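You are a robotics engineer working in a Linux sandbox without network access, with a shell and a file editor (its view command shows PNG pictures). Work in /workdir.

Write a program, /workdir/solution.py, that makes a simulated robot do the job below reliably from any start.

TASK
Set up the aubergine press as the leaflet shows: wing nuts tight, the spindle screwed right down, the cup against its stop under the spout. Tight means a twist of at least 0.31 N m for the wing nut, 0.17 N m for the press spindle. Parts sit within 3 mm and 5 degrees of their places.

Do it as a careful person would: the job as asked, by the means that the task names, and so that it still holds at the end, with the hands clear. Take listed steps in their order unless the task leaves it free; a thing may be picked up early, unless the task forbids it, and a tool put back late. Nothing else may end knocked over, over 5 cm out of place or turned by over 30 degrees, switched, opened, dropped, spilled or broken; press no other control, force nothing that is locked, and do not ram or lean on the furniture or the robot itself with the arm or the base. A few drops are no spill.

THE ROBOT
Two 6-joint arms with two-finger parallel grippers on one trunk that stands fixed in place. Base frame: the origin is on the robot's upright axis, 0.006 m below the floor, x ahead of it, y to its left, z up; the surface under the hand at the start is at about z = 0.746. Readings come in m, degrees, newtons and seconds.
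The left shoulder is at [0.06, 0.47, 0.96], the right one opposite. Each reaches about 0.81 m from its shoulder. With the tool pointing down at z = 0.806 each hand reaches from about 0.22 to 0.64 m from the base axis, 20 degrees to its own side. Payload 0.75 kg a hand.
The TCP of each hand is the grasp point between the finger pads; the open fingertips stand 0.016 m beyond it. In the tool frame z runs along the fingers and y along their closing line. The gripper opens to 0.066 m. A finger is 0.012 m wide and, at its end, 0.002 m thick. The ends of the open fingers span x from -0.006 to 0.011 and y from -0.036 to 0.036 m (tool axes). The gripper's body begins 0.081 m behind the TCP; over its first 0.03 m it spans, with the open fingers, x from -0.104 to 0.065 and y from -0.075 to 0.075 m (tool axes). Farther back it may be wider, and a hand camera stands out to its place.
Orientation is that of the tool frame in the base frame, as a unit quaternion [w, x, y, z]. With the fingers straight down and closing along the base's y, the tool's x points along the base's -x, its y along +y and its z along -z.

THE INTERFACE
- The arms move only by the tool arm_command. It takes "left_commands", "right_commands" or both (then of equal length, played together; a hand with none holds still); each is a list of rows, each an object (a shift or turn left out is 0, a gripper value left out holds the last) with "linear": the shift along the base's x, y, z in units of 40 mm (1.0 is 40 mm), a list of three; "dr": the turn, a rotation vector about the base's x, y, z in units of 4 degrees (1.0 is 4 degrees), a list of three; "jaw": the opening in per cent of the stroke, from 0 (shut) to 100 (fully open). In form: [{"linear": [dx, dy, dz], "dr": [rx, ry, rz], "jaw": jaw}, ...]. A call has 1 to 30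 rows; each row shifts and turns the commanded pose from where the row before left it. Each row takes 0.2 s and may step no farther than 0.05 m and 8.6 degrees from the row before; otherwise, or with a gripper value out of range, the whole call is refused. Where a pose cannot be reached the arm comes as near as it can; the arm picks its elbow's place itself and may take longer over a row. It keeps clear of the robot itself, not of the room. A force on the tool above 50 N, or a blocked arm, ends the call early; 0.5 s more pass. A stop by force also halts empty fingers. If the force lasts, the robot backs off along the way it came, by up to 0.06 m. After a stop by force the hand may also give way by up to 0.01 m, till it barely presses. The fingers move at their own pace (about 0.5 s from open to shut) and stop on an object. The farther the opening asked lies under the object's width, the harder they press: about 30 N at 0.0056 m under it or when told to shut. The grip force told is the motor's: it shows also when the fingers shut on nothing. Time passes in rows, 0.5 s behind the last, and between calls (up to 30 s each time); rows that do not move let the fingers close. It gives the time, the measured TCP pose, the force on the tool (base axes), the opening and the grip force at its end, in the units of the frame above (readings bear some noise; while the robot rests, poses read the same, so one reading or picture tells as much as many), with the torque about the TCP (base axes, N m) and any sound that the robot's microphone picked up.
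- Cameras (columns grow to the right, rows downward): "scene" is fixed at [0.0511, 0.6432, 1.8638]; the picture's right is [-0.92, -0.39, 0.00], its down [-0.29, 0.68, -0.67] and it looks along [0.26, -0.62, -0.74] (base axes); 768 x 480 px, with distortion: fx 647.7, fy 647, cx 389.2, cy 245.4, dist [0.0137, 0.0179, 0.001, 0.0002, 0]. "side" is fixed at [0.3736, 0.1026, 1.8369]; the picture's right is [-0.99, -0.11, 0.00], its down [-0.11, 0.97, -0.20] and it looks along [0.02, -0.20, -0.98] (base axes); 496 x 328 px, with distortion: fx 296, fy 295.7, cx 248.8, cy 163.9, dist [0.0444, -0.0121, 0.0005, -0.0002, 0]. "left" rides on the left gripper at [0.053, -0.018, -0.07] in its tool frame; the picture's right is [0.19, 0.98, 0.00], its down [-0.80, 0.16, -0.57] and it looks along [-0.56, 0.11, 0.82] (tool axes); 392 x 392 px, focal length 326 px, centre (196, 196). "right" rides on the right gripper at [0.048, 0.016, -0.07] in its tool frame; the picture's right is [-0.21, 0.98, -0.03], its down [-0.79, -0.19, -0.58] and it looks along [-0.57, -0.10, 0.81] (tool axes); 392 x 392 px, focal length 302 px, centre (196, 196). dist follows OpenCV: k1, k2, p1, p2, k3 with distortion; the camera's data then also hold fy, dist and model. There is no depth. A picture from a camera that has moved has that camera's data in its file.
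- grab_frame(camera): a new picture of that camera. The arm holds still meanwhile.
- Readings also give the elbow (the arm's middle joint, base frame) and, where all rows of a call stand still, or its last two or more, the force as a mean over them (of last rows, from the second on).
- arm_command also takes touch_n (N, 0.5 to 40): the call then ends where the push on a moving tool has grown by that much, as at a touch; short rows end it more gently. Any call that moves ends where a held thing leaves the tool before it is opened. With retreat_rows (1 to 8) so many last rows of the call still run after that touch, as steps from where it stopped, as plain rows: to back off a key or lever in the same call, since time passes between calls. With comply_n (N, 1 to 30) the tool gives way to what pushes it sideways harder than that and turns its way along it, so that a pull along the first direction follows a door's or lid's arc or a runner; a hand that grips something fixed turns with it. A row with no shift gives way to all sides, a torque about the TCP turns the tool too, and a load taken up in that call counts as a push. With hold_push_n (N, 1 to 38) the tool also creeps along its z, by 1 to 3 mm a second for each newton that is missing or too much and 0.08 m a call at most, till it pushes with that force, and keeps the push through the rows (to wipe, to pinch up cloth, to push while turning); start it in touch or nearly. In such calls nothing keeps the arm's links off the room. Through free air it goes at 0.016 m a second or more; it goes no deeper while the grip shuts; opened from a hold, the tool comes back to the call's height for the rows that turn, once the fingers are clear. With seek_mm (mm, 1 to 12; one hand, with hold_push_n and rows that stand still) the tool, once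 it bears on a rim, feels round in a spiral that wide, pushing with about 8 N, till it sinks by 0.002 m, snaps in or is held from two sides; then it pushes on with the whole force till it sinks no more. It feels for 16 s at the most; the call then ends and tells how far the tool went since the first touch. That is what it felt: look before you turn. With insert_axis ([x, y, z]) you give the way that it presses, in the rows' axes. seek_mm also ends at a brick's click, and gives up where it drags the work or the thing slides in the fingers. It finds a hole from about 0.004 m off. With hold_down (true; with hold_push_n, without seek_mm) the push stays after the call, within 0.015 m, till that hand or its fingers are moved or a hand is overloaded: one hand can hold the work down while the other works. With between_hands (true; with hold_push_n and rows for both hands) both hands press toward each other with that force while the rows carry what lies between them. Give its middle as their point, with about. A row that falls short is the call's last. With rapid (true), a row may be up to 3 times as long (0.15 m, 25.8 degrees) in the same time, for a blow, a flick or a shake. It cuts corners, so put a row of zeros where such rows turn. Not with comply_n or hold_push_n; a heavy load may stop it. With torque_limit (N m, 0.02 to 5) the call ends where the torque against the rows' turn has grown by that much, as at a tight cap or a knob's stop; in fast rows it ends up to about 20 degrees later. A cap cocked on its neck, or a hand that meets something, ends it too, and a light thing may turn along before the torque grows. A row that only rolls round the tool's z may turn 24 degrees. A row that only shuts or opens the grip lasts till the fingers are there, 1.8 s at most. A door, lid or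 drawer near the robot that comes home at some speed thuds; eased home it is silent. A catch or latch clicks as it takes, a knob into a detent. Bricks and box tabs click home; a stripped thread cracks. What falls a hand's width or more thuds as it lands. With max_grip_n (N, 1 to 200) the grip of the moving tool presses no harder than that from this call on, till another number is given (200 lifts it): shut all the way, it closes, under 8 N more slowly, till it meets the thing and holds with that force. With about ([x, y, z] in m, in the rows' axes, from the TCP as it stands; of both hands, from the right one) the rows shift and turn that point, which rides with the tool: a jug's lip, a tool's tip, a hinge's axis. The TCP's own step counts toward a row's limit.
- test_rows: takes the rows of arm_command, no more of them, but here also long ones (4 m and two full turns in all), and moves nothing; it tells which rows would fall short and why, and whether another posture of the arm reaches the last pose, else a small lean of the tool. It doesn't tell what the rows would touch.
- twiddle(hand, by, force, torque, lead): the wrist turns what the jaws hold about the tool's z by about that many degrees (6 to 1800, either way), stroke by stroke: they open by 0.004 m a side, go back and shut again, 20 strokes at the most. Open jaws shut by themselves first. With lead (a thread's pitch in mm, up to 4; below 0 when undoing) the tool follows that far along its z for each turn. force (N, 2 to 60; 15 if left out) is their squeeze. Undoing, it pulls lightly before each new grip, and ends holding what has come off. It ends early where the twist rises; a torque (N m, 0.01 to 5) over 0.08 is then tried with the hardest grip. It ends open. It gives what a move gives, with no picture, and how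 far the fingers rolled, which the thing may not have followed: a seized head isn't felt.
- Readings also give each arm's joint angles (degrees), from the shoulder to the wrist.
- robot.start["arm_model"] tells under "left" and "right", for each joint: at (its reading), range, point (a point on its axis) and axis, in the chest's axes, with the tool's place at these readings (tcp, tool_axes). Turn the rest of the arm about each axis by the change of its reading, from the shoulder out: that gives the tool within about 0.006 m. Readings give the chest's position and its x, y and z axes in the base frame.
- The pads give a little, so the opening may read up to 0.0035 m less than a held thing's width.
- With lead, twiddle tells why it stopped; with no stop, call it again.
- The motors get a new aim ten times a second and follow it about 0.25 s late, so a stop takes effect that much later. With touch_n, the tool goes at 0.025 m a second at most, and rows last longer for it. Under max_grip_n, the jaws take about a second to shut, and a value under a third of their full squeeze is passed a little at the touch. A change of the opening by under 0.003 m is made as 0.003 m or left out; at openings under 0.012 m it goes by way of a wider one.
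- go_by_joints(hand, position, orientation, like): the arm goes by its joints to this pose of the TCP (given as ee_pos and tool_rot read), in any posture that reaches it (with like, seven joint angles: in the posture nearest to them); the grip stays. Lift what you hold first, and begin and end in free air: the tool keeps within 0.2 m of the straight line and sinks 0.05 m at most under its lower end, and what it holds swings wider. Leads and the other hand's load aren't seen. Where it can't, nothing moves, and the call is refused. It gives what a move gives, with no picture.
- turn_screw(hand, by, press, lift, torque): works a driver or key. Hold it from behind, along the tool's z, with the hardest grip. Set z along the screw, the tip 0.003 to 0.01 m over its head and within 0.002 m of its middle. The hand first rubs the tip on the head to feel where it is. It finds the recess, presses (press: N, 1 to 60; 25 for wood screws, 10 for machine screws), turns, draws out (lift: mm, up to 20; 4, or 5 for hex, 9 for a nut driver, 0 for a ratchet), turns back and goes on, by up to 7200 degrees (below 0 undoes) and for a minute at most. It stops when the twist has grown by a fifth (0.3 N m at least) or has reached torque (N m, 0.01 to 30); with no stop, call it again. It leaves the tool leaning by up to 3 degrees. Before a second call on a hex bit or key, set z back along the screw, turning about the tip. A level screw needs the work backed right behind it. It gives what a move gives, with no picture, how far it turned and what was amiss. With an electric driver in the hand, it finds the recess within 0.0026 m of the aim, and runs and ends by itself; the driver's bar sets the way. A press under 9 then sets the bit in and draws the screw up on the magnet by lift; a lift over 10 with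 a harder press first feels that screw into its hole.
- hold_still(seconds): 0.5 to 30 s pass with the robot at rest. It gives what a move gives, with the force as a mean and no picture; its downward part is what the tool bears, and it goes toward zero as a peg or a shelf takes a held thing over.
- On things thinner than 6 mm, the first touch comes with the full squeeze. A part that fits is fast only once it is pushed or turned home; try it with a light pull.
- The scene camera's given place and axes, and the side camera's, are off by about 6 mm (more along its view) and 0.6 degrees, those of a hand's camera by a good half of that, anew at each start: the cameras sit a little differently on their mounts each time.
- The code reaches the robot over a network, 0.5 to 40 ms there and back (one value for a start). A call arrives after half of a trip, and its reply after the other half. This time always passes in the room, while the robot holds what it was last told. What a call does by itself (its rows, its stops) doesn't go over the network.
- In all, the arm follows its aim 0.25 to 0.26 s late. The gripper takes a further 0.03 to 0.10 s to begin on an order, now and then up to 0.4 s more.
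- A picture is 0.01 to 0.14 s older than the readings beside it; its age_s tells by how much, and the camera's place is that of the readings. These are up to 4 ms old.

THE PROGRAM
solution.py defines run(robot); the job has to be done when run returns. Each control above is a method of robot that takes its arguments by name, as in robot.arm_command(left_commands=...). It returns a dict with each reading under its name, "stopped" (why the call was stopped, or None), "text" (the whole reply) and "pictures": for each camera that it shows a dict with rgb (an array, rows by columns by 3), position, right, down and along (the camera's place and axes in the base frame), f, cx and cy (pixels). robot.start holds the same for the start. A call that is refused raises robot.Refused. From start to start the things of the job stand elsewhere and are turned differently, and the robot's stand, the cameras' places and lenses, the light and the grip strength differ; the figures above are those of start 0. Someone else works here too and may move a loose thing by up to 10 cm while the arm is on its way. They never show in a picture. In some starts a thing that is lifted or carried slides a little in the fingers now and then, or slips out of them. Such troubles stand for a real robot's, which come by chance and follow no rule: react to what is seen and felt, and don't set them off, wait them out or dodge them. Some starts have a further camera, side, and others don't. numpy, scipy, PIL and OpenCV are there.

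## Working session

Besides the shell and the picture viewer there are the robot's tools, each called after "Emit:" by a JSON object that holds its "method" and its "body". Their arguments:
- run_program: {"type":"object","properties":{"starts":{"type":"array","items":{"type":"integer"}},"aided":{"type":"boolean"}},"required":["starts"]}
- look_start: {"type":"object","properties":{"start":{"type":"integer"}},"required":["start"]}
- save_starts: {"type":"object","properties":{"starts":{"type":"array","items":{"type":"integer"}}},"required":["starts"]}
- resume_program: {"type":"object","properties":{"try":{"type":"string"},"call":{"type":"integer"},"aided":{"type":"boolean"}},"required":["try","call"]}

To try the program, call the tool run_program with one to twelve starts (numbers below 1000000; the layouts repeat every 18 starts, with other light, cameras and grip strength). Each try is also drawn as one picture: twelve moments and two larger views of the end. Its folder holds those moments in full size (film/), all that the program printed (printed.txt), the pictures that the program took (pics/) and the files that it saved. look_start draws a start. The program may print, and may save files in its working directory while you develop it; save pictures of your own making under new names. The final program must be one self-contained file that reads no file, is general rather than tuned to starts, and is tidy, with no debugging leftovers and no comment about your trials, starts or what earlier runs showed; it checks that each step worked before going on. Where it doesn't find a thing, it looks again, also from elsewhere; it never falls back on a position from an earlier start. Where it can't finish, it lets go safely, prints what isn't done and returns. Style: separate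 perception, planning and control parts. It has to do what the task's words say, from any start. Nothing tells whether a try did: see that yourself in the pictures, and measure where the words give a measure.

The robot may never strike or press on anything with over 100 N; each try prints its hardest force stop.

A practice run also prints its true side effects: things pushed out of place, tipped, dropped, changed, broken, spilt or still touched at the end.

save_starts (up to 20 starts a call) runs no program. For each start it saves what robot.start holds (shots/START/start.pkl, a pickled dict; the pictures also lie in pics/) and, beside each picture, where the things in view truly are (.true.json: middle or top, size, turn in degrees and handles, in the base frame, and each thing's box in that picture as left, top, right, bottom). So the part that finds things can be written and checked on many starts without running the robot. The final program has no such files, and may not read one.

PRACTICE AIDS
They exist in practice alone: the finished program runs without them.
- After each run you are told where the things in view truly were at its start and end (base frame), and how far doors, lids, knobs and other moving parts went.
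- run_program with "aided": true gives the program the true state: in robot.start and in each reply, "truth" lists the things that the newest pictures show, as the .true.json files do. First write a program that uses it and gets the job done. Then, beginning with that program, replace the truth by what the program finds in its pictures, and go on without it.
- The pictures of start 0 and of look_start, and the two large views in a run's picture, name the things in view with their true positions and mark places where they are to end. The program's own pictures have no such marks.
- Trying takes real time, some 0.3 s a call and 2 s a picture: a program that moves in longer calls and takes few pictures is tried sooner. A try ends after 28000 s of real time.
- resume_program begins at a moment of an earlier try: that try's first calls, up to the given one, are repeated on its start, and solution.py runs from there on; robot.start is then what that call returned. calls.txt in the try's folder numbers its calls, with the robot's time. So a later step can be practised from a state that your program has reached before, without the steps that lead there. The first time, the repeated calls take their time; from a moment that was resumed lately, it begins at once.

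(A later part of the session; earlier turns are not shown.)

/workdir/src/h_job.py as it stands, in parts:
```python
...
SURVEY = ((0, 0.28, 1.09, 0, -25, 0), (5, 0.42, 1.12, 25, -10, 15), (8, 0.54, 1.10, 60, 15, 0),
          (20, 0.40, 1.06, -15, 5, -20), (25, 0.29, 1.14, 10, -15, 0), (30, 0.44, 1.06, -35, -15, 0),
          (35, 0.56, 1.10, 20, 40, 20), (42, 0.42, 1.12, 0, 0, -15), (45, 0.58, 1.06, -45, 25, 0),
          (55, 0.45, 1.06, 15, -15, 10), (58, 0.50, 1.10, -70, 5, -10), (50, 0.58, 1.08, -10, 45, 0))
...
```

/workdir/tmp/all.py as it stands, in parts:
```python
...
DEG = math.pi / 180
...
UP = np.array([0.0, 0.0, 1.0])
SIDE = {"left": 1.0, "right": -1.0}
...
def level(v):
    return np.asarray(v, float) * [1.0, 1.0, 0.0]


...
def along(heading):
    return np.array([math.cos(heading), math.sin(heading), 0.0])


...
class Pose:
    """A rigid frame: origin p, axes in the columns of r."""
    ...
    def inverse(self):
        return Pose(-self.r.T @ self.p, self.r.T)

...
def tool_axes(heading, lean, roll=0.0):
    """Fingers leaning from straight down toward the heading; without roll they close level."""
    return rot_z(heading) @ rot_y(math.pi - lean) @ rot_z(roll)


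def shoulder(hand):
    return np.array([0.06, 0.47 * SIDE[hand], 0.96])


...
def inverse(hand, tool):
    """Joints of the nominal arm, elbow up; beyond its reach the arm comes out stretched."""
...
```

```bash
cd /workdir && cat src/e_scene.py src/f_plan.py
```

```text
# ======================================================================================
# Perception: what stands where
# ======================================================================================

PARTS = {"block": "block", "basket": "basket", "plunger": "plunger", "crossbar": "crossbar", "cup": "cup",
         "first tube": "tube", "second tube": "tube", "spindle": "spindle", "first nut": "nut", "second nut": "nut"}
FOOT_HEIGHT = {"tube": 32.5, "spindle": 5.0}
GOOD_FIT = {"press": 0.55, "leaflet": 0.4, "block": 0.58, "crossbar": 0.66, "basket": 0.55, "plunger": 0.55, "cup": 0.55,
            "tube": 0.5, "spindle": 0.45, "nut": 0.5}


def yaws_to_try(kind):
    period = SYMMETRY.get(kind)
    if period == 360:
        return np.radians(np.arange(-45, 46, 3))
    return np.radians(np.arange(0, period, 15 if kind in ("nut", "spindle") else 3)) if period else [0.0]


def upright_leeway(kind, shift_mm, scale=0.0):
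    turn = 0 if kind not in SYMMETRY else 8 if kind in ("nut", "spindle") else 2
    return leeway((shift_mm, shift_mm, 0.6), (0.7 * (kind == "tube"),) * 2 + (turn,), scale)


class Scene:
    """The things that stand somewhere, by name, and those in the hands, in their tool frames."""

    def __init__(self, rig):
        self.rig, self.things, self.held = rig, {}, {}

    def others(self, name):
        return [thing for other, thing in self.things.items() if other != name]

    def fit(self, name, guess, views, spread):
        """The fitted thing, or None if the views don't bear it out."""
        fit = EdgeFit(self.rig, guess, views, spread, self.others(name))
        return fit if fit.quality > GOOD_FIT[guess.kind] else None

    def vacant(self, name, guess):
        """Whether no other thing takes up that place."""
        middle = guess.surface().mean(0)
        return all(other.distance(middle) > 4 * MM for other in self.others(name))

    def search(self, name, guesses, table_map, allowed=lambda thing: True, scale_spread=0.0):
        """Looks all over the table for a thing that stands as high, and is as large, as one of the guesses."""
        fits = []
        for guess in guesses:
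            candidates = table_map.candidates(guess, yaws_to_try(guess.kind))
            for candidate in itertools.islice((c for c in candidates if allowed(c) and self.vacant(name, c)), 3):
                fits.append(self.fit(name, candidate, table_map.views, upright_leeway(guess.kind, 4, scale_spread)))
        best = max(filter(None, fits), key=lambda fit: fit.quality * fit.count ** 0.1, default=None)
        if best:
            self.things[name] = best.thing
        return best

    def search_all(self, views):
        """Looks for all that is not yet known; gives the names of the parts that are still missing."""
        table_map, floor = TableMap(self.rig, views), Pose(self.rig.table * UP)
        if "press" not in self.things:
            self.search("press", [Thing("press", floor, s) for s in (0.92, 1.0)], table_map, scale_spread=0.03)
        if "press" not in self.things:
            return ["press"]
        press = self.things["press"]
        if "leaflet" not in self.things:
            self.search("leaflet", [Thing("leaflet", floor, s) for s in (0.96, 1.0, 1.04)], table_map,
                        lambda thing: press.pose.local(thing.pose.p)[0] > 0.15, 0.02)
        for name, kind in PARTS.items():
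            if name not in self.things:
                foot = floor.shifted(FOOT_HEIGHT.get(kind, 0.0) * press.scale * MM * UP)
                self.search(name, [Thing(kind, foot, press.scale)], table_map)
        return [name for name in PARTS if name not in self.things]


# ======================================================================================
# Planning
# ======================================================================================

Grip = namedtuple("Grip", "points pad opening width leans lift")
Grip.__doc__ = """How a kind of thing is taken (mm, degrees): its points that may lie between the pads, how far behind
the fingertips, the opening before and in the grip, the tool's leans with the best first, and the straight lift."""
GRIPS = {
    "basket": Grip(((0, 47.5, 72), (0, -47.5, 72)), 9, 26, 2, (10, 20, 30, 38, 45), 30),
    "plunger": Grip(((0, 0, 37),), 8, 52, 28, (25, 35, 42, 48, 54, 12, 0), 30),
    "tube": Grip(((0, 0, 140),), 12, 42, 20, (50, 60, 40, 70, 30, 78, 20), 40),
    "crossbar": Grip(((0, 0, 17.5),), 3, 46, 26, (20, 30, 38, 45, 50, 10), 30),
    "nut": Grip(((0, 0, 7),), 4, 36, 18, (15, 22, 28, 34, 40, 46, 5), 30),
    "spindle": Grip(((0, 0, 88),), 8, 66, 49, (15, 25, 32, 39, 46, 53, 5), 42),
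    "cup": Grip(((0, 0, 30),), 10, 66, 55, (30, 38, 45, 20, 52, 10), 30),
}
PAD_MIDDLE, FINGERTIP = 3.0, 16.0

Place = namedtuple("Place", "poses entry sweep")
Place.__doc__ = """Where a thing is to go: poses that will do, the offset it comes in from, a turn to leave room for."""
Leg = namedtuple("Leg", "cost hand start grip goal")
Leg.__doc__ = """One carry: the thing's pose at each end, and the tool's pose in the thing's frame."""


def finger_probes():
    """Points on the skin of a finger whose pad is at y = 0."""
    zs, sections = (-80, -55, -35, 16), np.array([(-24, 31, 6, 26), (-24, 31, 5.5, 26), (-19, 25, 3.5, 22), (-3, 9, 0, 2)])
    points = []
    for z in (*range(-80, -24, 8), *range(-24, 17, 5)):
        x0, x1, y0, y1 = (np.interp(z, zs, values) for values in sections.T)
        points += [(x, y, z) for x in np.linspace(x0, x1, 2 + int((x1 - x0) / 9)) for y in (y0, y1)]
        points += [(x, (y0 + y1) / 2, z) for x in (x0, x1)]
    return np.array(points) * MM


FINGER_PROBES = finger_probes()
BODY_BALLS = np.array([(1, y, -92, 24) for y in range(-60, 61, 15)] + [(-2, 0, z, 36) for z in (-125, -150, -175)]
                      + [(-84, 0, -118, 36), (-52, 0, -122, 28)]) * MM


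def strain(q, give=0.0):
    """How near a posture is to full stretch, a straight wrist or a joint's end; infinite if too near."""
    slack = np.array([(q[2] - 30 * DEG) / 25, (165 * DEG - q[2]) / 15, (q[4] - 15 * DEG) / 20,
                      *(np.minimum(q - JOINT_LOW, JOINT_HIGH - q) - 8 * DEG) / 15]) / DEG
    return math.inf if slack.min() < -give else float(((1 - np.minimum(slack, 1)) ** 2).sum())


def spun(pose, step_deg):
    """The pose turned about its own axis in steps all the way round."""
    return [pose @ Pose(r=rot_z(a * DEG)) for a in range(0, 360, step_deg)]


def approach(grasp):
    """The tool's poses on the way to a grasp: where it takes a last look, above the grasp, and the grasp."""
    above = grasp.shifted(0.028 * UP)
    return [above.shifted(-0.04 * grasp.r[:, 2]), above, grasp]


def grip_poses(thing, lean):
    grip, axes = GRIPS[thing.kind], tool_axes(0.0, lean)
    return [Pose((np.multiply(point, thing.scale) - axes @ [PAD_MIDDLE, 0, FINGERTIP - grip.pad]) * MM, axes)
            for point in grip.points]


def cheapest(options, extra_cost):
    """The option (cost, ...) that is cheapest once a dear extra cost is added, or None."""
    best = None
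    for option in sorted((o for o in options if o[0] < math.inf), key=lambda o: o[0]):
        if best and option[0] >= best[0]:
            break
        cost = option[0] + extra_cost(*option[1:])
        if cost < (best[0] if best else math.inf):
            best = (cost, *option[1:])
    return best


def crowding(clearance, least, ample):
    return math.inf if clearance < least else 2 * max(0.0, (ample - clearance) / (ample - least)) ** 2


class Planner:
    """Chooses grips, viewpoints and free routes. It moves nothing."""

    def __init__(self, rig, scene):
        self.rig, self.scene = rig, scene
        self.arms = {}

    def note_arms(self, joints, openings):
        self.arms = {hand: (joints[hand], openings[hand]) for hand in SIDE}

    def obstacles(self, hand=None, without=None):
        """The things about, and with a hand named, the other arm as it stands."""
        things = self.scene.others(without) + [Thing("trunk", Pose())]
        if hand:
            things += self.rig.bodies(OTHER[hand], *self.arms[OTHER[hand]])
        return things

    def balls(self, hand, qs, opening, load):
        """Middles (posture x ball x 3) and radii of balls that cover the arm and its load."""
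        finger, camera = FINGER_PROBES + [0, opening / 2, 0], self.rig.mount(hand) @ [0, 0, -13 * MM]
        points = np.vstack([finger, finger * [1, -1, 1]] + ([load.surface()] if load else []))
        balls = np.vstack([np.pad(points, ((0, 0), (0, 1))), BODY_BALLS, [*camera, 14 * MM],
                           [32 * MM, camera[1], -84 * MM, 10 * MM]])
        middles = []
        for q in qs:
            hinges, tool = self.rig.limbs(hand, q)
            middles.append(np.vstack([tool @ balls[:, :3], np.linspace(hinges[1], hinges[2], 8)]))
        return np.array(middles), np.concatenate([balls[:, 3], np.full(8, 40 * MM)])

    def clearance(self, hand, qs, opening, obstacles, load=None, fingers=True):
        """For each posture the least distance to the obstacles and the table, up to 5 cm."""
        middles, radii = self.balls(hand, qs, opening, load)
        radii = np.broadcast_to(radii, middles.shape[:2])
        gaps = np.minimum(middles[..., 2] - radii - self.rig.table, 0.05)
        if not fingers:
            gaps[radii == 0] = 0.05
        for thing in obstacles:
            near = thing.bounds_distance(middles) - radii < gaps.min(1, keepdims=True)
            if near.any():
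                gaps[near] = np.minimum(gaps[near], thing.distance(middles[near]) - radii[near])
        return gaps.min(1)

    def blend(self, hand, a, b):
        """Postures from a to b; a load tilts no more than it must. None if the arm can't follow them."""
        shares = np.linspace(0, 1, 3 + int(np.abs((b - a) * [1, 1, 0.7, 0.4, 0.4, 0.4]).max() / (1.2 * DEG)))
        qs = a + np.outer(shares, b - a)
        if hand in self.scene.held:
            ups = [self.rig.tool(hand, q).r[2] for q in (a, b)]
            for i, share in enumerate(shares):
                hinges, tool = self.rig.limbs(hand, qs[i])
                righting = np.cross(tool.r @ unit(ups[0] + share * (ups[1] - ups[0])), UP)
                qs[i] = self.rig.joints(hand, tool.turned(righting, hinges[2]))
            if np.abs(np.diff(qs, axis=0)).max() > 15 * DEG or max(strain(q, 0.25) for q in qs) == math.inf:
                return None
        return qs

    def retreats(self, hand, q):
        """The posture itself, and some with the tool higher and nearer to the shoulder."""
        tool = self.rig.tool(hand, q)
        inward = unit(level(shoulder(hand) - tool.p))
        qs = [self.rig.joints(hand, tool.shifted(up * UP + back * inward))
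              for up in (0.0, 0.04, 0.1, 0.18, 0.28) for back in (0.0, 0.05, 0.12, 0.22) if up or back]
        return [q] + [v for v in qs if strain(v) < math.inf]

    def route(self, hand, goal):
        """Finely spaced postures that lead the arm, with what it holds, to the goal posture."""
        (start, opening), load = self.arms[hand], self.scene.held.get(hand)
        obstacles, known = self.obstacles(hand), {}
        ends = np.array([self.rig.tool(hand, q).p for q in (start, goal)])
        end_gaps = self.clearance(hand, [start, goal], opening, obstacles, load)

        def stretch(a, b, margin):
            key = a.tobytes() + b.tobytes()
            if key not in known:
                qs, least = self.blend(hand, a, b), -1.0
                if qs is not None:
                    places = np.array([self.rig.tool(hand, q).p for q in qs])
                    gaps = self.clearance(hand, qs, opening, obstacles, load)
                    excused = (end_gaps - 2 * MM + 0.12 * norm(places[:, None] - ends)).min(1)
                    least = gaps[gaps < excused].min(initial=1.0)
                known[key] = qs, least
            return known[key][0] if known[key][1] > margin else None

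        ways = [[start, a, b, goal] for a in self.retreats(hand, start) for b in self.retreats(hand, goal)]
        ways.sort(key=lambda way: np.abs(np.diff(way, axis=0)[:, :3]).max(1).sum())
        for margin in (0.035, 0.02, 0.008):
            for way in ways:
                if all(stretch(way[i], way[i + 1], margin) is not None for i in (0, 2, 1)):
                    return np.vstack([stretch(a, b, margin) for a, b in zip(way, way[1:])])
        raise Trouble(f"the {hand} arm has no free route")

    def lookout(self, hand, points, distance, eyes=(), screens=()):
        """A posture from which the hand's camera sees the points well, and not as the eyes before did."""
        middle, obstacles, options = points.mean(0), self.obstacles(hand) + list(screens), []
        for turn, lean, far in itertools.product(range(-90, 91, 15), range(-25, 56, 16), (1, 1.3, 1.7, 2.2)):
            axes = tool_axes(bearing(middle - shoulder(hand)) + turn * DEG, lean * DEG)
            camera = Pose(r=axes) @ self.rig.mount(hand)
            ray = camera.r @ unit([0, -0.17, 1])
            q = self.rig.joints(hand, Pose(middle - far * distance * ray - camera.p, axes))
            alike = sum(4 * max(0.0, 1 - norm(np.cross(ray, unit(middle - eye))) / 0.75) for eye in eyes)
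            cost = strain(q) + 1.5 * far + alike + 0.3 * np.abs(q - self.arms[hand][0]).max()
            options.append((cost, q, middle - far * distance * ray))

        def hindrance(q, eye):
            cost = crowding(self.clearance(hand, [q], JAW_STROKE, obstacles)[0], 0.028, 0.045)
            if cost < math.inf:
                lifted = points + 3 * MM * unit(eye - points)
                cost += 6 * np.any([thing.hides(eye, lifted) for thing in obstacles], axis=0).mean()
            return cost

        best = cheapest(options, hindrance)
        if best is None:
            raise Trouble(f"the {hand} camera can't be brought into view")
        return best[1]

    def best_end(self, hand, name, grip, place, supports):
        """The cheapest (cost, pose) among the poses at one end of a carry with this grip, or None."""
        thing, options = self.scene.things[name], []
        opening, load = GRIPS[thing.kind].opening * MM, thing.at(grip.inverse())
        for pose in place.poses:
            tool = pose @ grip
            tools = [tool.shifted(t * place.entry) for t in (1, 0.6, 0.3)] + approach(tool)
            tools += [tool.turned(t * place.sweep * UP, pose.p) for t in (0.5, 1) if place.sweep]
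            if strain(self.rig.joints(hand, tool)) < math.inf:
                qs = np.array([self.rig.joints(hand, t) for t in tools])
                options.append((max(map(strain, qs)) + 0.1 * np.ptp(qs, axis=0).max() ** 4 + 0.05 * qs[0, 5] ** 2, pose, qs))
        obstacles = self.obstacles(without=name)
        apart = [o for o in obstacles if o.kind not in supports]

        def hindrance(pose, qs):
            gaps = self.clearance(hand, qs, opening, apart, fingers=False)
            return crowding(gaps.min(), 3 * MM, 15 * MM)

        return cheapest(options, hindrance)

    def legs(self, name, start, place):
        """For each hand that can, the best way to carry the thing from the start pose to the place."""
        thing, legs = self.scene.things[name], []
        spec = GRIPS[thing.kind]
        source = Place(spun(start, SYMMETRY.get(thing.kind, 10)), spec.lift * MM * UP, 0.0)
        for hand in SIDE:
            for rank, lean in enumerate(spec.leans):
                for grip in grip_poses(thing, lean * DEG):
                    take = self.best_end(hand, name, grip, source, ())
                    put = take and self.best_end(hand, name, grip, place, ("crossbar",) * (thing.kind == "nut"))
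                    if put:
                        legs.append(Leg(take[0] + 1.5 * put[0] + 0.08 * rank, hand, take[1], grip, put[1]))
        return sorted(legs, key=lambda leg: leg.cost)
```

```bash
cd /workdir && cat src/g_control.py src/h_job.py build.py dev/wrap.py exp/tour.py lib.py
```

```text
# ======================================================================================
# Control
# ======================================================================================

JOINT_SCATTER = np.array([0.06, 0.12, 0.25, 0.2, 0.2, 0.2]) * DEG
JOINT_PACE = np.array([3.0, 3.0, 4.0, 5.5, 5.0, 7.0]) * DEG


class Link:
    """The line to the robot; keeps the newest readings."""

    def __init__(self, robot):
        self.robot, self.reply = robot, robot.start

    def call(self, name, **arguments):
        self.reply = getattr(self.robot, name)(**arguments)
        return self.reply

    def joints(self):
        return {hand: inverse(hand, read_pose(self.reply, hand)) for hand in SIDE}

    def openings(self):
        return {hand: self.reply[hand + "_opening"] for hand in SIDE}

    def picture(self, camera):
        return self.robot.grab_frame(camera=camera)["pictures"][camera]


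class Halted(Trouble):
    """The robot ended a move early."""


class Arm:
    """Moves one soft arm. Each joint rests anywhere within a friction band about its aim, so the
    aim is led ahead to move a joint and set in the middle of the band to keep it still."""

    def __init__(self, link, rig, hand):
        self.link, self.rig, self.hand = link, rig, hand
        self.bias = np.zeros(6)
        self.aim = self.q - self.band(self.q)[0]

    @property
    def q(self):
        return inverse(self.hand, read_pose(self.link.reply, self.hand))

    @property
    def tool(self):
        return self.rig.tool(self.hand, self.q)

    @property
    def opening(self):
        return self.link.reply[self.hand + "_opening"]

    def band(self, q):
        """The middle and the half width of each joint's band, from its aim."""
        elbow, wrist, tool = skeleton(self.hand, q)
        reach = norm(level(wrist + 0.1 * tool.r[:, 2] - shoulder(self.hand)))
        droop = 0.4 * jacobian(self.hand, q)[3:].T @ np.cross(UP, tool.r[:, 2])
        middle = np.array([0.0, 2.6 * reach, 0.32, droop[3], droop[4], 0.0])
        return middle * DEG + self.bias, np.array([0.16, 0.25 + 1.75 * reach, 0.45, 0.15, 0.2, 0.15]) * DEG

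    def anchor(self):
        """Sets the commanded pose to a known one, since rows only tell changes."""
        aim = self.q - self.band(self.q)[0]
        pose = forward(self.hand, aim)
        x, y, z, w = Rotation.from_matrix(pose.r).as_quat()
        self.aim = aim
        try:
            self.link.call("go_by_joints", hand=self.hand, position=pose.p.tolist(), orientation=[w, x, y, z],
                           like=self.link.reply[self.hand + "_joint angles"])
        except self.link.robot.Refused:
            return False
        return True

    def send(self, aims, rest=1):
        """Plays these aims, one a row unless a step is too long for that."""
        poses = [forward(self.hand, self.aim)]
        for before, aim in zip([self.aim] + aims, aims):
            step = forward(self.hand, aim).minus(poses[-1])
            pieces = 1 + int(max(norm(step[:3]) / 0.047, norm(step[3:]) / (8 * DEG)))
            poses += [forward(self.hand, q) for q in np.linspace(before, aim, pieces + 1)[1:]]
        steps = [b.minus(a) for a, b in zip(poses, poses[1:])] + [np.zeros(6)] * rest
        rows = [{"linear": (s[:3] / 0.04).tolist(), "dr": (s[3:] / (4 * DEG)).tolist()} for s in steps]
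        self.aim = aims[-1]
        for i in range(0, len(rows), 30):
            stopped = self.link.call("arm_command", **{self.hand + "_commands": rows[i:i + 30]})["stopped"]
            if stopped:
                self.anchor()
                raise Halted(f"the {self.hand} arm was stopped: {stopped}")

    def follow(self, path, rest=2):
        """Takes the joints through these values, one a row."""
        path = np.array([self.q, *path])
        ways = np.clip(np.diff(path, axis=0) / (0.03 * DEG), -1, 1)
        aims = []
        for q, way in zip(path, [0.7 * ways[0], *ways]):
            middle, half = self.band(q)
            aims.append(q - middle + way * half)
        self.send(aims, rest)

    def travel(self, route, pace=1.0):
        """Follows a finely spaced route, easing in and out."""
        route = np.array(route)
        done = np.concatenate([[0], np.cumsum(np.abs(np.diff(route, axis=0) / JOINT_PACE).max(1) + 1e-9)]) / pace
        rows = int(done[-1]) + 3
        speeds = np.minimum(np.minimum(np.arange(1, rows + 1), np.arange(rows, 0, -1)), 3)
        marks = done[-1] * np.cumsum(speeds) / speeds.sum()
        self.follow(np.column_stack([np.interp(marks, done, joint) for joint in route.T]))

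    def slide(self, goal, pace=0.5):
        """Moves the tool in a straight line."""
        self.travel([self.rig.joints(self.hand, pose) for pose in straight(self.tool, goal, 16)], pace)

    def miss(self, goal, point):
        """How far this point of the tool frame, and the tool's turn, are from where the goal has them."""
        return (goal @ Pose(point)).minus(self.tool @ Pose(point))

    def nudge(self, goal, point, tolerance, push=0.0):
        """One small move toward the goal by as few joints as will do. The push turns the shoulder's aim
        on downward. Gives how far each joint ended from where it was expected."""
        q, miss = self.q, self.miss(goal, point) / tolerance
        effect = jacobian(self.hand, q + self.rig.errors[self.hand][12:], point) / tolerance[:, None]
        steps = [np.linalg.lstsq(effect * chosen, miss, rcond=1e-6)[0] * chosen
                 for chosen in itertools.product((0, 1), (1,) if push else (0, 1), *[(0, 1)] * 4)]
        step = min(steps, key=lambda s: ((effect @ s - miss) ** 2).sum()
                   + ((effect * (s != 0) * (JOINT_SCATTER + 0.1 * abs(s))) ** 2).sum() * 0.5)
        middle, half = self.band(q)
        aim = q + step - middle + np.sign(step) * half
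        if push:
            aim[1] = q[1] + max(step[1], 0.0) - middle[1] + half[1] + push
        self.send([aim])
        return self.q - q - step

    def settle(self, goal, point=(0.0, 0.0, 0.0), aside=1 * MM, height=2 * MM, turn=1 * DEG, tries=14):
        """Brings the tool to the goal in free air."""
        tolerance = np.array([aside, aside, height, turn, turn, turn])
        for attempt in range(tries):
            miss = self.miss(goal, point) / tolerance
            if max(norm(miss[:2]), abs(miss[2]), norm(miss[3:])) < 1 + attempt / tries:
                break
            self.bias = np.clip(self.bias + 0.4 * self.nudge(goal, point, tolerance), -2 * DEG, 2 * DEG)

    def lower(self, goal, point=(0.0, 0.0, 0.0), step=4 * MM, firmness=1.3 * DEG, turn=1.5 * DEG):
        """Goes straight down until something bears the tool; gives the height left above the goal."""
        tolerance = np.array([0.6 * MM, 0.6 * MM, 1.5 * MM, turn, turn, turn])
        push, height = 0.0, -self.miss(goal, point)[2]
        while push < firmness and height > -6 * MM:
            self.nudge(goal.shifted(max(height - step, min(height, 0.0)) * UP), point, tolerance, push + 1e-6)
            sunk, height = height + self.miss(goal, point)[2], -self.miss(goal, point)[2]
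            push = push + 0.45 * DEG if sunk < 0.7 * MM else max(push - 0.3 * DEG * (sunk > step), 0.0)
        return height

    def relax(self):
        """Stops pressing: sets each aim to where the joint is."""
        self.send([self.q - self.band(self.q)[0]])

    def jaws(self, opening, force=200):
        rows = [{"jaw": float(np.clip(100 * opening / JAW_STROKE, 0, 100))}, {"linear": [0, 0, 0]}]
        self.link.call("arm_command", max_grip_n=force, **{self.hand + "_commands": rows})


# ======================================================================================
# Skills: looking, taking, setting down, screwing
# ======================================================================================

# Viewpoints high above the table: bearing from the shoulder toward the middle, reach, height, turn, lean, roll.
SURVEY = ((0, 0.28, 1.09, 0, -25, 0), (5, 0.42, 1.12, 25, -10, 15), (8, 0.54, 1.10, 60, 15, 0),
          (20, 0.40, 1.06, -15, 5, -20), (25, 0.29, 1.14, 10, -15, 0), (30, 0.44, 1.06, -35, -15, 0),
          (35, 0.56, 1.10, 20, 40, 20), (42, 0.42, 1.12, 0, 0, -15), (45, 0.58, 1.06, -45, 25, 0),
          (55, 0.45, 1.06, 15, -15, 10), (58, 0.50, 1.10, -70, 5, -10), (50, 0.58, 1.08, -10, 45, 0))


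class Skills:
    def __init__(self, robot):
        self.link = Link(robot)
        self.rig = Rig(robot.start)
        self.scene = Scene(self.rig)
        self.planner = Planner(self.rig, self.scene)
        self.arms = {hand: Arm(self.link, self.rig, hand) for hand in SIDE}
        self.fixed_cameras = [name for name in robot.start["pictures"] if name not in SIDE]

    @property
    def plan(self):
        self.planner.note_arms(self.link.joints(), self.link.openings())
        return self.planner

    def view(self, camera):
        return self.rig.view(camera, self.link.picture(camera), self.link.joints(), self.link.openings())

    def move(self, hand, q):
        self.arms[hand].travel(self.plan.route(hand, q), 0.7 if hand in self.scene.held else 1.0)

    def rest_posture(self, hand):
        return inverse(hand, Pose(shoulder(hand) + [0.24, 0.1 * SIDE[hand], 0.13], tool_axes(20 * DEG * SIDE[hand], 0)))

    def park(self, hand):
        if np.abs(self.arms[hand].q - self.rest_posture(hand)).max() > 5 * DEG:
            self.move(hand, self.rest_posture(hand))

    def survey(self, offset=0.0):
        """Pictures of the whole table from both hands and the fixed cameras."""
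        views = [self.view(camera) for camera in self.fixed_cameras]
        for hand, arm in self.arms.items():
            inward = -SIDE[hand] * DEG
            for way, reach, height, turn, lean, roll in SURVEY:
                place = level(shoulder(hand)) + reach * along(way * inward + offset) + height * UP
                axes = tool_axes((way + turn) * inward, lean * DEG, roll * inward)
                arm.travel([arm.q, inverse(hand, Pose(place, axes))])
                views.append(self.view(hand))
            arm.travel([arm.q, self.rest_posture(hand)])
        return views

    def get_ready(self):
        """Calibrates the arms and finds the press and its parts."""
        for hand, arm in self.arms.items():
            arm.travel([arm.q, self.rest_posture(hand)])
            arm.anchor()
        views, missing = [], ["table"]
        for offset in (0, 8 * DEG, -8 * DEG):
            views += self.survey(offset)
            calibrate(self.rig, views)
            self.scene.things.clear()
            missing = self.scene.search_all(views)
            if not missing:
                return
        raise Trouble("not found: " + ", ".join(missing))

    def look(self, hand, points, distance, count=2, screens=()):
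        """Pictures of these points by one hand's camera, from different sides."""
        views = []
        for _ in range(count):
            self.move(hand, self.plan.lookout(hand, points, distance, [v.pose.p for v in views], screens))
            views.append(self.view(hand))
        return views
#!/usr/bin/env python3
"""build.py final | build.py EXP [RUN CALL]"""
import sys,glob,pickle,zlib,base64,re
src=''.join(open(f).read() for f in sorted(glob.glob('/workdir/src/[a-z]_*.py')))
if sys.argv[1]=='final':
    src=re.sub(r'(?m)^ *say\(.*\n','',src)
else:
    R=None
    if len(sys.argv)>2:
        C=pickle.load(open(f'/workdir/runs/{sys.argv[2]}/log.pkl','rb'))['calls']; n=int(sys.argv[3]); C=[c for c in C if c['n']<=n]
        print(C[-1]['n'],C[-1]['name'],C[-1]['where'])
        rep=[c['reply'] for c in C if 'left_ee_pos' in c['reply']][-1]
        R=base64.b64encode(zlib.compress(pickle.dumps(dict(n=n,state=C[-1]['state'],reply=rep)))).decode()
    src+=open('/workdir/dev/wrap.py').read()+f'RESUME={R!r}\n'+open(f'/workdir/exp/{sys.argv[1]}.py').read()
compile(src,'solution.py','exec'); open('/workdir/solution.py','w').write(src)


# ---- development wrapper ----
import pickle,time,base64,zlib,traceback
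np.set_printoptions(precision=2,suppress=True,linewidth=220)
DEV=dict(calls=[],fits=[],views={},n=0,job=None,t0=time.time())
def _pt(t): return (t.kind,t.pose.p.copy(),t.pose.r.copy(),t.scale)
def _tp(t): return Thing(t[0],Pose(t[1],t[2]),t[3])
def _snap(j):
    return dict(mounts={k:(m.p,m.r) for k,m in j.rig.mounts.items()},errors={k:e.copy() for k,e in j.rig.errors.items()},table=j.rig.table,
        things={k:_pt(t) for k,t in j.scene.things.items()},held={k:_pt(t) for k,t in j.scene.held.items()},
        arms={h:{k:(v.copy() if hasattr(v,'copy') else v) for k,v in vars(a).items() if k not in('link','rig')} for h,a in j.arms.items()},fixed=list(j.fixed_cameras))
def _restore(j,s):
    j.rig.mounts={k:Pose(*m) for k,m in s['mounts'].items()}; j.rig.errors=s['errors']; j.rig.table=s['table']
    j.scene.things.update({k:_tp(t) for k,t in s['things'].items()}); j.scene.held.update({k:_tp(t) for k,t in s['held'].items()})
    for h,a in j.arms.items(): vars(a).update(s['arms'][h])
    j.fixed_cameras=s['fixed']
def say(*a): print('[%d]'%DEV['n'],*a,flush=True)
class _Robot:
    def __init__(s,r,start=None): s.r=r; s.start=start or r.start; s.Refused=r.Refused
    def __getattr__(s,name):
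        def f(**k):
            if DEV['calls'] and DEV['job']:
                a=DEV['calls'][-1]['state']['arms']; st=DEV['calls'][-1]['state']=_snap(DEV['job'])
                for h in a: st['arms'][h]={**a[h],'bias':st['arms'][h]['bias']}
            DEV['n']+=1
            where='>'.join(f.name for f in traceback.extract_stack()[4:-1] if f.name not in('call','send','<listcomp>'))
            try: r=getattr(s.r,name)(**k)
            except s.Refused as e: say('REFUSED',name,e); raise
            if r.get('stopped'): say('STOPPED',r['stopped'],where)
            if r.get('truth'): DEV['truth']={**DEV.get('truth',{}),'now':r['truth']}
            for l in r['text'].splitlines():
                if 'sound' in l or 'heard' in l: say('SOUND',l,where)
            small={**r,'pictures':{n:{a:b for a,b in p.items() if a!='rgb'} for n,p in (r.get('pictures') or {}).items()}}
            DEV['calls'].append(dict(n=DEV['n'],name=name,args=k,reply=small,where=where,state=_snap(DEV['job'])))
            return r
        return f
_vi=View.__init__
def _view_init(s,*a):
    _vi(s,*a); s.n=DEV['n']; DEV['views'][s.n]=(s.name,s.joints,s.openings)
View.__init__=_view_init
_fi=EdgeFit.__init__
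def _fit_init(s,rig,guess,views,spread,others=(),hand=None):
    _fi(s,rig,guess,views,spread,others,hand)
    DEV['fits'].append(dict(n=DEV['n'],guess=_pt(guess),thing=_pt(s.thing),views=[v.n for v in views],spread=spread,others=[_pt(o) for o in others],hand=hand,quality=s.quality,count=s.count))
    if len(views)<9: say('  fit#%d'%(len(DEV['fits'])-1),guess.kind,hand or '',[v.n for v in views],'q%.2f n%d'%(s.quality,s.count),'d',s.change[:3]/MM,s.change[3:6]/DEG)
EdgeFit.__init__=_fit_init
def run(robot):
    R=pickle.loads(zlib.decompress(base64.b64decode(RESUME))) if RESUME else None
    j=DEV['job']=(globals().get('Job') or Skills)(_Robot(robot,R and {**R['reply'],**{k:v for k,v in robot.start.items()},'pictures':{}}))
    if R: _restore(j,R['state']); DEV['n']=R['n']
    try: experiment(j)
    finally:
        say('real time %.0f s, cpu %.0f s'%(time.time()-DEV['t0'],time.process_time()))
        pickle.dump({k:DEV[k] for k in('calls','fits','views')},open('log.pkl','wb'))
def experiment(j):
    j.get_ready()
    for n,t in j.scene.things.items(): say(n,t.pose.p/MM,'%.1f %.3f'%(t.pose.yaw/DEG,t.scale))
    for n,e in j.rig.errors.items(): say(n,e[:3]/MM,e[7:10]/MM,e[10:]/DEG)
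    T=j.scene.things; pr=T['press']
    ball=lambda p,r:p+r*np.array([[1,0,0],[-1,0,0],[0,1,0],[0,-1,0],[0,0,1.]])
    for h,L in (('left',[('basket',.2,3),('plunger',.16,3),('cup',.15,3),('first nut',.13,4),('second nut',.13,2),((0,91,195),.13,2),((-108,0,22),.17,2),((0,0,80),.2,2)]),
                ('right',[('crossbar',.16,3),('spindle',.16,4),('first tube',.2,2),((0,-91,195),.12,3),((-108,0,22),.17,2),((0,0,80),.2,3)])):
        for n,d,c in L:
            try: V=j.look(h,T[n].surface()[::5] if n in T else ball(pr.point(*n),0.008),d,c); say(n,[v.n for v in V])
            except Trouble as e: say(n,e)
        a=j.arms[h]
        for y,lean,z in ((91*SIDE[h],50,260),(91*SIDE[h]+60*SIDE[h],45,250),(180*SIDE[h],30,280)):
            p=pr.point(-30,y,z); g=Pose(p,tool_axes(bearing(p-shoulder(h)),lean*DEG)); q=j.rig.joints(h,g); say('goal',q/DEG)
            if strain(q)==math.inf: continue
            j.move(h,q); m=a.miss(g,(0,0,0)); say('arrived',m[:3]/MM,m[3:]/DEG)
            a.settle(g,aside=0.5*MM); m=a.miss(g,(0,0,0)); say('settled',m[:3]/MM,m[3:]/DEG,a.bias/DEG)
            g=g.shifted(-0.02*UP); say('left',a.lower(g)/MM,j.link.reply[h+'_force'])
        j.park(h)
_n=Arm.nudge
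def _nudge(s,goal,point,tol,push=0.0):
    q=s.q; r=_n(s,goal,point,tol,push); m=s.miss(goal,point); say('   nudge step',(s.q-q-r)/DEG,'got',(s.q-q)/DEG,'miss',m[:3]/MM,'%.1f push %.1f'%(norm(m[3:])/DEG,push/DEG)); return r
Arm.nudge=_nudge
import glob,pickle,json,time,sys,os
_src=''.join(open(f).read() for f in sorted(glob.glob('/workdir/src/[a-z]_*.py')))
open('/workdir/tmp/all.py','w').write(_src)
exec(compile(_src,'/workdir/tmp/all.py','exec'))
np.set_printoptions(precision=2,suppress=True,linewidth=220)
from mont import mont
```

View /workdir/start0/pics/000_scene.png

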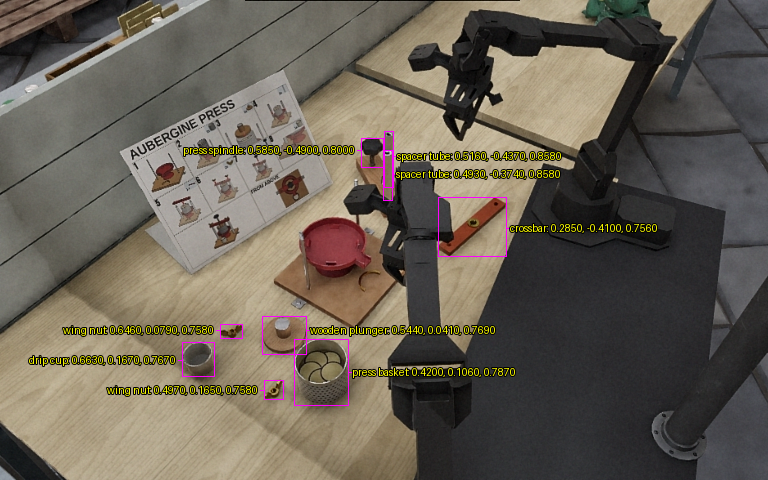

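```bash
cd /workdir && sed -i 's/(8, 0.54, 1.10, 60, 15, 0)/(8, 0.49, 1.10, 60, 15, 0)/; s/(58, 0.50, 1.10, -70, 5, -10)/(58, 0.48, 1.10, -70, 5, -10)/' src/h_job.py && python3 -c "
from lib import *
for hand in SIDE:
    inward=-SIDE[hand]*DEG
    for way,reach,height,turn,lean,roll in SURVEY:
        place = level(shoulder(hand)) + reach * along(way * inward) + height * UP
        print(inverse(hand,Pose(place,tool_axes((way + turn) * inward, lean * DEG, roll * inward)))/DEG)
" && python3 build.py tour && cat mont.py plot.py && sed -n 1,200p tmp/measure.py
```

```text
[ -0.     1.    86.71  -0.   117.29  -0.  ]
[  6.86  22.46  47.65  -4.48 119.02 -10.  ]
[  2.49  24.48  49.17  13.83  99.72 -62.37]
[20.67  4.59 84.53 -1.35 86.06 -4.29]
[ 26.51  -1.88  78.18  -2.49 118.52  -9.4 ]
[ 26.48  26.64  53.5    8.41 112.5   33.85]
[ 29.29  16.54  69.21  19.06  58.61 -10.44]
[ 42.    14.35  59.45   0.   106.2  -15.  ]
[ 51.54  39.49  33.61 -19.33  90.68  48.53]
[ 56.53  31.66  45.11  -3.91 117.78  -4.85]
[ 59.98  27.6   42.82  -5.   107.97  60.37]
[ 53.18  16.41  75.47 -13.26  44.66  18.92]
[  0.     1.    86.71   0.   117.29   0.  ]
[  6.86  22.46  47.65  -4.48 119.02 -10.  ]
[  2.49  24.48  49.17  13.83  99.72 -62.37]
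[20.67  4.59 84.53 -1.35 86.06 -4.29]
[ 26.51  -1.88  78.18  -2.49 118.52  -9.4 ]
[ 26.48  26.64  53.5    8.41 112.5   33.85]
[ 29.29  16.54  69.21  19.06  58.61 -10.44]
[ 42.    14.35  59.45   0.   106.2  -15.  ]
[ 51.54  39.49  33.61 -19.33  90.68  48.53]
[ 56.53  31.66  45.11  -3.91 117.78  -4.85]
[ 59.98  27.6   42.82  -5.   107.97  60.37]
[ 53.18  16.41  75.47 -13.26  44.66  18.92]
#!/usr/bin/env python3
import sys,cv2,numpy as np,os
def mont(ims,out,cols=4,sc=1.0,labels=None):
    T=[]
    for i,im in enumerate(ims):
        im=cv2.resize(im,None,fx=sc,fy=sc,interpolation=cv2.INTER_CUBIC if sc>1 else cv2.INTER_AREA) if sc!=1 else im.copy()
        if labels: cv2.putText(im,labels[i],(3,14),0,0.45,(0,0,0),3); cv2.putText(im,labels[i],(3,14),0,0.45,(0,255,255),1)
        T.append(im)
    h=max(t.shape[0] for t in T); w=max(t.shape[1] for t in T); cols=min(cols,len(T)); rows=(len(T)+cols-1)//cols
    M=np.zeros((rows*h,cols*w,3),np.uint8)
    for i,t in enumerate(T): M[i//cols*h:i//cols*h+t.shape[0],i%cols*w:i%cols*w+t.shape[1]]=t
    cv2.imwrite(out,M)
if __name__=='__main__':
    cols=int(sys.argv[1]); sc=float(sys.argv[2]); fs=sys.argv[3:]
    mont([cv2.imread(f) for f in fs],'/workdir/tmp/a.png',cols,sc,[os.path.basename(f)[:-4] for f in fs])
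import numpy as np,cv2
from mont import mont
COL=[(200,60,0),(0,0,220),(0,150,0),(0,140,255),(160,0,160),(120,120,0),(0,0,0),(130,130,130)]
def plot(series,title='',w=460,h=300,line=False,yl=None):
    im=np.full((h,w,3),255,np.uint8)
    X=np.concatenate([np.ravel(s[0]) for s in series]);Y=np.concatenate([np.ravel(s[1]) for s in series])
    x0,x1=X.min(),X.max()+1e-9; y0,y1=yl or (Y.min(),Y.max()+1e-9)
    fx=lambda x:(40+(np.asarray(x)-x0)/(x1-x0)*(w-50)).astype(int); fy=lambda y:(h-20-(np.asarray(y)-y0)/(y1-y0)*(h-40)).astype(int)
    def ticks(a,b):
        s=10**np.floor(np.log10((b-a)/4)); s*= 5 if (b-a)/s>20 else 2 if (b-a)/s>9 else 1
        return np.arange(np.ceil(a/s)*s,b,s)
    for t in ticks(x0,x1): cv2.line(im,(int(fx(t)),20),(int(fx(t)),h-20),(225,225,225)); cv2.putText(im,'%g'%round(t,5),(int(fx(t))-10,h-5),0,0.35,(0,0,0))
    for t in ticks(y0,y1): cv2.line(im,(40,int(fy(t))),(w-10,int(fy(t))),(225,225,225)); cv2.putText(im,'%g'%round(t,5),(2,int(fy(t))+3),0,0.35,(0,0,0))
    for k,(x,y) in enumerate(series):
        P=np.c_[fx(x),fy(y)].astype(np.int32)
        if line: cv2.polylines(im,[P],False,COL[k%8],1,cv2.LINE_AA)
        for p in P: cv2.circle(im,tuple(map(int,p)),2,COL[k%8],-1)
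    cv2.putText(im,title,(45,13),0,0.45,(0,0,0)); return im
import sys; sys.path.insert(0,'/workdir')
import lib
from lib import *
def grad(view):
    if 'g' not in view.cache:
        im=view.rgb.astype(np.float32); im*=170/max(np.percentile(im.max(-1),85),30)
        im=cv2.GaussianBlur(im,(0,0),0.6)
        view.cache['g']=[cv2.Scharr(im,-1,1,0,scale=1/32),cv2.Scharr(im,-1,0,1,scale=1/32)]
    return view.cache['g']
def profiles(view,px,nrm,offs):
    at=(px[:,None]+offs[None,:,None]*nrm[:,None]).astype(np.float32)
    gx,gy=[cv2.remap(g,at,None,cv2.INTER_CUBIC) for g in grad(view)]
    a=norm(gx*nrm[:,None,0:1]+gy*nrm[:,None,1:2]); b=norm(-gx*nrm[:,None,1:2]+gy*nrm[:,None,0:1])
    return np.maximum(a-b,0)
def fingermask(v):
    if 'fm' not in v.cache:
        if v.name not in SIDE: v.cache['fm']=np.zeros(v.rgb.shape[:2],bool)
        else:
            g=v.rgb.max(-1); m=(g<0.3*np.percentile(g,85)).astype(np.uint8); m[:120]=0
            m=cv2.morphologyEx(m,cv2.MORPH_OPEN,np.ones((5,5)))
            n,l=cv2.connectedComponents(m); keep=np.unique(np.r_[l[200:,0],l[200:,-1]]); keep=keep[keep>0]
            v.cache['fm']=cv2.dilate(np.isin(l,keep).astype(np.uint8),np.ones((7,7)))>0
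    return v.cache['fm']
def allpts(th,eye):
    e=th.own(eye); p,t=map(np.vstack,zip(*(s.outline(e) for s in th.solids)))
    return th.pose@(p*th.scale*MM), t@th.pose.r.T
from scipy.spatial import cKDTree
def mk(build,P):
    return Thing('x',Pose(np.array([P['X'],P['Y'],P['Z']])*MM,rot([P.get('RX',0)*DEG,P.get('RY',0)*DEG,0])@rot_z(P['YAW']*DEG)),P.get('S',100)/100,build(P))
def mfit(build,P,free,views,sig=(3,2,1.5,1,0.7,0.6,0.6),others=(),prior=3.0,verbose=True,nomask=False):
    P=dict(P); P0=dict(P)
    for s in sig:
        th=mk(build,P); alt=[mk(build,{**P,k:P[k]+1e-3}) for k in free]
        J=[];PR=[];offs=np.arange(-2.5*s-1,2.5*s+1.01,0.25)
        for v in views:
            p,t=th.outline(v.pose.p); px=v.project(p); ok=v.contains(px)
            for o in others: ok&=~o.hides(v.pose.p,p)
            if not nomask: ok[ok]&=~fingermask(v)[px[ok,1].astype(int),px[ok,0].astype(int)]
            if ok.sum()<8: continue
            p,t,px=p[ok],t[ok],px[ok]; d=v.derivative(p); t2=unit((d@t[...,None])[...,0]); n=t2[:,::-1]*[1,-1]
            dn=(n[:,None]@d)[:,0]; cols=[]
            for a in alt:
                q,tq=allpts(a,v.pose.p); dd,i=cKDTree(np.c_[q,abs(tq)*1e-3]).query(np.c_[p,abs(t)*1e-3])
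                cols.append(np.where(dd<2e-5,((q[i]-p)*dn).sum(1)/1e-3,0))
            J.append(np.array(cols).T); PR.append(profiles(v,px,n,offs))
        J=np.vstack(J); g=np.vstack(PR)
        pk=(g[:,1:-1]>=g[:,:-2])&(g[:,1:-1]>g[:,2:]); st=pk*(g[:,1:-1]**2/(g[:,1:-1]**2+5**2))
        pos=offs[1:-1]+0.25*np.clip(0.5*(g[:,:-2]-g[:,2:])/np.minimum(g[:,:-2]-2*g[:,1:-1]+g[:,2:],-1e-6),-.5,.5)
        x=np.zeros(len(free)); cur=np.array([P[k]-P0[k] for k in free])
        for it in range(8):
            r=pos-(J@x)[:,None]; w=st*np.exp(-r*r/2/s/s); w=w/(w.sum(1,keepdims=True)+0.25); W=w.sum(1)
            H=(J.T*W)@J/0.5**2+np.eye(len(free))/prior**2
            x+=np.linalg.solve(H,J.T@(w*r).sum(1)/0.5**2-(cur+x)/prior**2)
        for k,dx in zip(free,x): P[k]+=dx
    sd=np.sqrt(np.diag(np.linalg.inv(H)))
    if verbose: print('n',len(J),'hit %.2f rms %.2f'%(W.mean()/0.8,np.sqrt((w*r*r).sum()/W.sum())),' '.join('%s=%.2f(%.2f)'%(k,P[k],e) for k,e in zip(free,sd)))
    return P
def draw(things,views,out='tmp/a.png',size=460,cols=4,maxn=12,centre=None,rad=None,raw=False):
    if not isinstance(things,list): things=[things]
    C=[]
    for i,v in enumerate(views):
        p,_=things[0].outline(v.pose.p)
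        if centre is not None: p=p[norm(p-centre)<rad]
        if len(p)<3: continue
        px=v.project(p); ok=v.contains(px); ok[ok]&=~fingermask(v)[px[ok,1].astype(int),px[ok,0].astype(int)]
        if ok.mean()<0.5: continue
        lo,hi=px[ok].min(0),px[ok].max(0); C.append(((hi-lo).max()*ok.mean()**2,i,(lo+hi)/2,(hi-lo).max()*0.58+4))
    C.sort(key=lambda c:-c[0]); ims=[];lab=[]
    for _,i,c,h in C[:maxn]:
        v=views[i]; k=size/2/h; M=np.array([[k,0,size/2-k*c[0]],[0,k,size/2-k*c[1]]])
        im=cv2.warpAffine(v.rgb[...,::-1],M,(size,size),flags=cv2.INTER_CUBIC)
        im=np.clip(im*(200/np.percentile(v.rgb.max(-1),90)),0,255).astype(np.uint8)
        if raw: ims.append(im.copy()); lab.append('')
        for th in things:
            p,_=th.outline(v.pose.p)
            for o in things:
                if o is not th: p=p[~o.hides(v.pose.p,p)]
            for q in v.project(p)*k+M[:,2]:
                if abs(q).max()<2000: cv2.circle(im,tuple((q*8).round().astype(int)),9,(0,255,0),-1,cv2.LINE_AA,3)
        ims.append(im); lab.append('%d %s'%(i,v.name))
    if out: mont(ims,out,cols,1,lab)
    return ims
def press(P):
    g=P.get
    S=[box((g('px0'),g('px1')),(-g('py'),g('py')),(0,g('ph'))),
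       Tube(g('pedr'),g('ph'),g('d0')),Tube(g('dr'),g('d0'),g('d2'),g('dri'),sector=(0,170)),Tube(g('dri'),g('d0'),g('d1')),
       Tube(g('sr'),g('ph'),g('sh'),g('sri'),at=(g('sx'),0),sector=(0,g('sa')))]
    for s in (-1,1):
        S+=[Tube(g('rr'),g('ph'),g('r1'),at=(0,s*g('ry'))),Tube(g('rt'),g('r1'),g('r2'),at=(0,s*g('ry'))),
            box((g('spx'),-71),(s*g('spy0'),s*g('spy1')),(g('d0'),g('sph'))),box((-g('fx'),g('fx')),(s*g('py'),s*g('fy')),(0,g('fh')))]
    S+=[box((g('spx'),-69),(-g('spy0'),g('spy0')),(g('d0'),g('d1')))]
    S+=[Tube(g('lr'),g('d1'),g('lh'),g('lri'),sector=(a,g('la'))) for a in (45,135,225,315)]
    return S
PP=dict(px0=-143,px1=80,py=116,ph=12,pedr=40,d0=68,d1=72,d2=88,dr=73,dri=70,sr=32,sri=27.5,sh=19,sx=-105,sa=90,rr=4,rt=4,r1=184,r2=204,ry=92,spx=-98,spy0=10,spy1=13,sph=84,fx=12,fy=137,fh=4,lr=56,lri=52,lh=78,la=11)
def resp(v,p,t):
    sh=p.shape[:-1]; p=p.reshape(-1,3); t=np.broadcast_to(t,sh+(3,)).reshape(-1,3)
    px=v.project(p); ok=v.contains(px); ok[ok]&=~fingermask(v)[px[ok,1].astype(int),px[ok,0].astype(int)]
    out=np.zeros(len(p))
    if ok.any():
        n=unit(v.project(p[ok]+t[ok]*1e-4)-px[ok])[:,::-1]*[1,-1]; q=px[ok]
        out[ok]=np.concatenate([profiles(v,q[i:i+30000],n[i:i+30000],np.zeros(1))[:,0] for i in range(0,len(q),30000)])
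    return (out/(out+15)).reshape(sh),ok.reshape(sh)
def evid(views,pose,us,zs,mode,span,n=24,maxv=14):
    U,Z=np.meshgrid(us,zs); a=np.linspace(*span,n)
    if mode=='r':
        a=a*DEG; p=np.stack([U[...,None]*np.cos(a),U[...,None]*np.sin(a),Z[...,None]+0*a],-1); t=np.stack([-np.sin(a),np.cos(a),0*a],-1)
    elif mode=='x': p=np.stack([U[...,None]+0*a,0*U[...,None]+a,Z[...,None]+0*a],-1); t=np.array([0,1.,0])
    else: p=np.stack([0*U[...,None]+a,U[...,None]+0*a,Z[...,None]+0*a],-1); t=np.array([1.,0,0])
    p=pose@(p*MM); t=t@pose.r.T; c=p.reshape(-1,3).mean(0)
    vs=sorted([v for v in views if resp(v,p[len(zs)//2,len(us)//2],t)[1].mean()>0.4],key=lambda v:norm(v.pose.p-c)/v.f)[:maxv]
    S=0;N=0
    for v in vs:
        r,ok=resp(v,p,t); S=S+r.sum(-1); N=N+ok.sum(-1)
    E=S/np.maximum(N,1)
    pk=(E==ndimage.maximum_filter(E,5)); I=np.argwhere(pk); I=I[np.argsort(-E[pk])][:7]
    print(mode,len(vs),' '.join('(%.1f,%.1f):%.2f'%(us[j],zs[i],E[i,j]) for i,j in I))
    im=cv2.applyColorMap(((E-E.min())/(np.ptp(E)+1e-9)*255).astype(np.uint8)[::-1],cv2.COLORMAP_INFERNO)
    k=min(360/im.shape[1],360/im.shape[0]); im=cv2.resize(im,None,fx=k,fy=k,interpolation=cv2.INTER_CUBIC)
    for i,j in I: cv2.putText(im,'%.1f,%.1f'%(us[j],zs[i]),(int(j*k),int((len(zs)-i)*k)),0,0.38,(0,255,0),1)
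    return im
A=np.arange
def logviews(rig,d):
    st,log=pickle.load(open(d+'/log.pkl','rb')); last=st; V=[]
    for l in log:
        r=l[2]
        if 'left_ee_pos' in r: last=r
        if l[0]=='grab_frame':
            for n,p in r['pictures'].items():
                V.append(rig.view(n,p,{h:inverse(h,read_pose(last,h)) for h in SIDE},{h:last[h+'_opening'] for h in SIDE}))
    return V
def rectify(v,T,ax,lev,ur,zr,k,grid=10,gamma=0.6):
    us=np.arange(ur[0],ur[1],1/k); zs=np.arange(zr[0],zr[1],np.sign(zr[1]-zr[0])/k); U,Z=np.meshgrid(us,zs)
    P=np.stack({0:[U,0*U+lev,Z],1:[0*U+lev,U,Z],2:[U,Z,0*U+lev]}[ax],-1)*MM
    px=v.project(T@P).astype(np.float32); im=cv2.remap(v.rgb[...,::-1],px,None,cv2.INTER_CUBIC); im=(255*(im/255.)**gamma).astype(np.uint8)
    for u in range(int(np.ceil(ur[0]/grid))*grid,ur[1],grid):
        cv2.putText(im,str(u),(int((u-ur[0])*k)-8,im.shape[0]-4),0,0.33,(0,255,255))
        for z in range(int(np.ceil(min(zr)/grid))*grid,max(zr),grid): cv2.circle(im,(int((u-ur[0])*k),int(abs(z-zr[0])*k)),1,(0,255,0),-1)
    for z in range(int(np.ceil(min(zr)/grid))*grid,max(zr),grid): cv2.putText(im,str(z),(0,int(abs(z-zr[0])*k)+3),0,0.33,(0,255,255))
    return im
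def basket(P): g=P.get; return [Tube(g('r'),0,g('h'),g('ri')),Tube(g('ri'),0,g('f'))]
def plunger(P): g=P.get; return [Tube(g('r'),0,g('t')),Tube(g('k'),g('t'),g('h'))]
def cup(P): g=P.get; return [Tube(g('r'),0,g('h'),g('ri')),Tube(g('ri'),0,g('f'))]
def tube(P): g=P.get; return [Tube(g('r'),0,g('h'),g('ri'))]
def nut(P):
    g=P.get
    return [Tube(g('r'),0,g('h'),g('ri'))]+[Hull([(s*g('x%d'%i),y*g('t'),g('z%d'%i)) for i in range(5) for y in (-1,1)]) for s in (-1,1)]
def bar(P):
    g=P.get
    return [box((-g('l'),g('l')),(-g('w'),g('w')),(0,g('t'))),Tube(g('r'),g('t'),g('h'),g('ri'))]+[Tube(g('hr'),g('t')-1,g('t'),at=(s*g('hx'),0)) for s in (-1,1)]
def spindle(P):
    g=P.get
    return [Tube(g('r'),0,g('z1')),Tube(g('n'),g('z1'),g('z2')),Tube(g('k'),g('z2'),g('h'))]+[Tube(g('lr'),g('z2'),g('h'),at=g('lc')*along(a*60*DEG)[:2]) for a in range(6)]
def block(P): g=P.get; return [box((-g('l'),g('l')),(-g('w'),g('w')),(0,g('t')))]
G={'press basket':(basket,dict(r=48.5,h=81,ri=46.5,f=50)),'wooden plunger':(plunger,dict(r=44,t=12,k=13,h=46)),'drip cup':(cup,dict(r=27.5,h=41,ri=25.5,f=2)),
'spacer tube':(tube,dict(r=10,h=158,ri=5.5)),'wing nut':(nut,dict(r=9,h=11,ri=4.8,t=2,x0=8,z0=1,x1=23,z1=14,x2=22,z2=22,x3=16,z3=23,x4=8,z4=11)),
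'crossbar':(bar,dict(l=109.5,w=17,t=12,r=13,h=18,ri=7,hr=5.5,hx=91.3)),'press spindle':(spindle,dict(r=6,z1=66,n=10,z2=80,k=22,h=96,lr=8.5,lc=20)),'peg block':(block,dict(l=100,w=30,t=32))}
def init(t): return dict(G[t['name']][1],X=t['centre'][0]/MM,Y=t['centre'][1]/MM,Z=t['foot_top_z'][0]/MM-0.6,YAW=t['yaw'])
```

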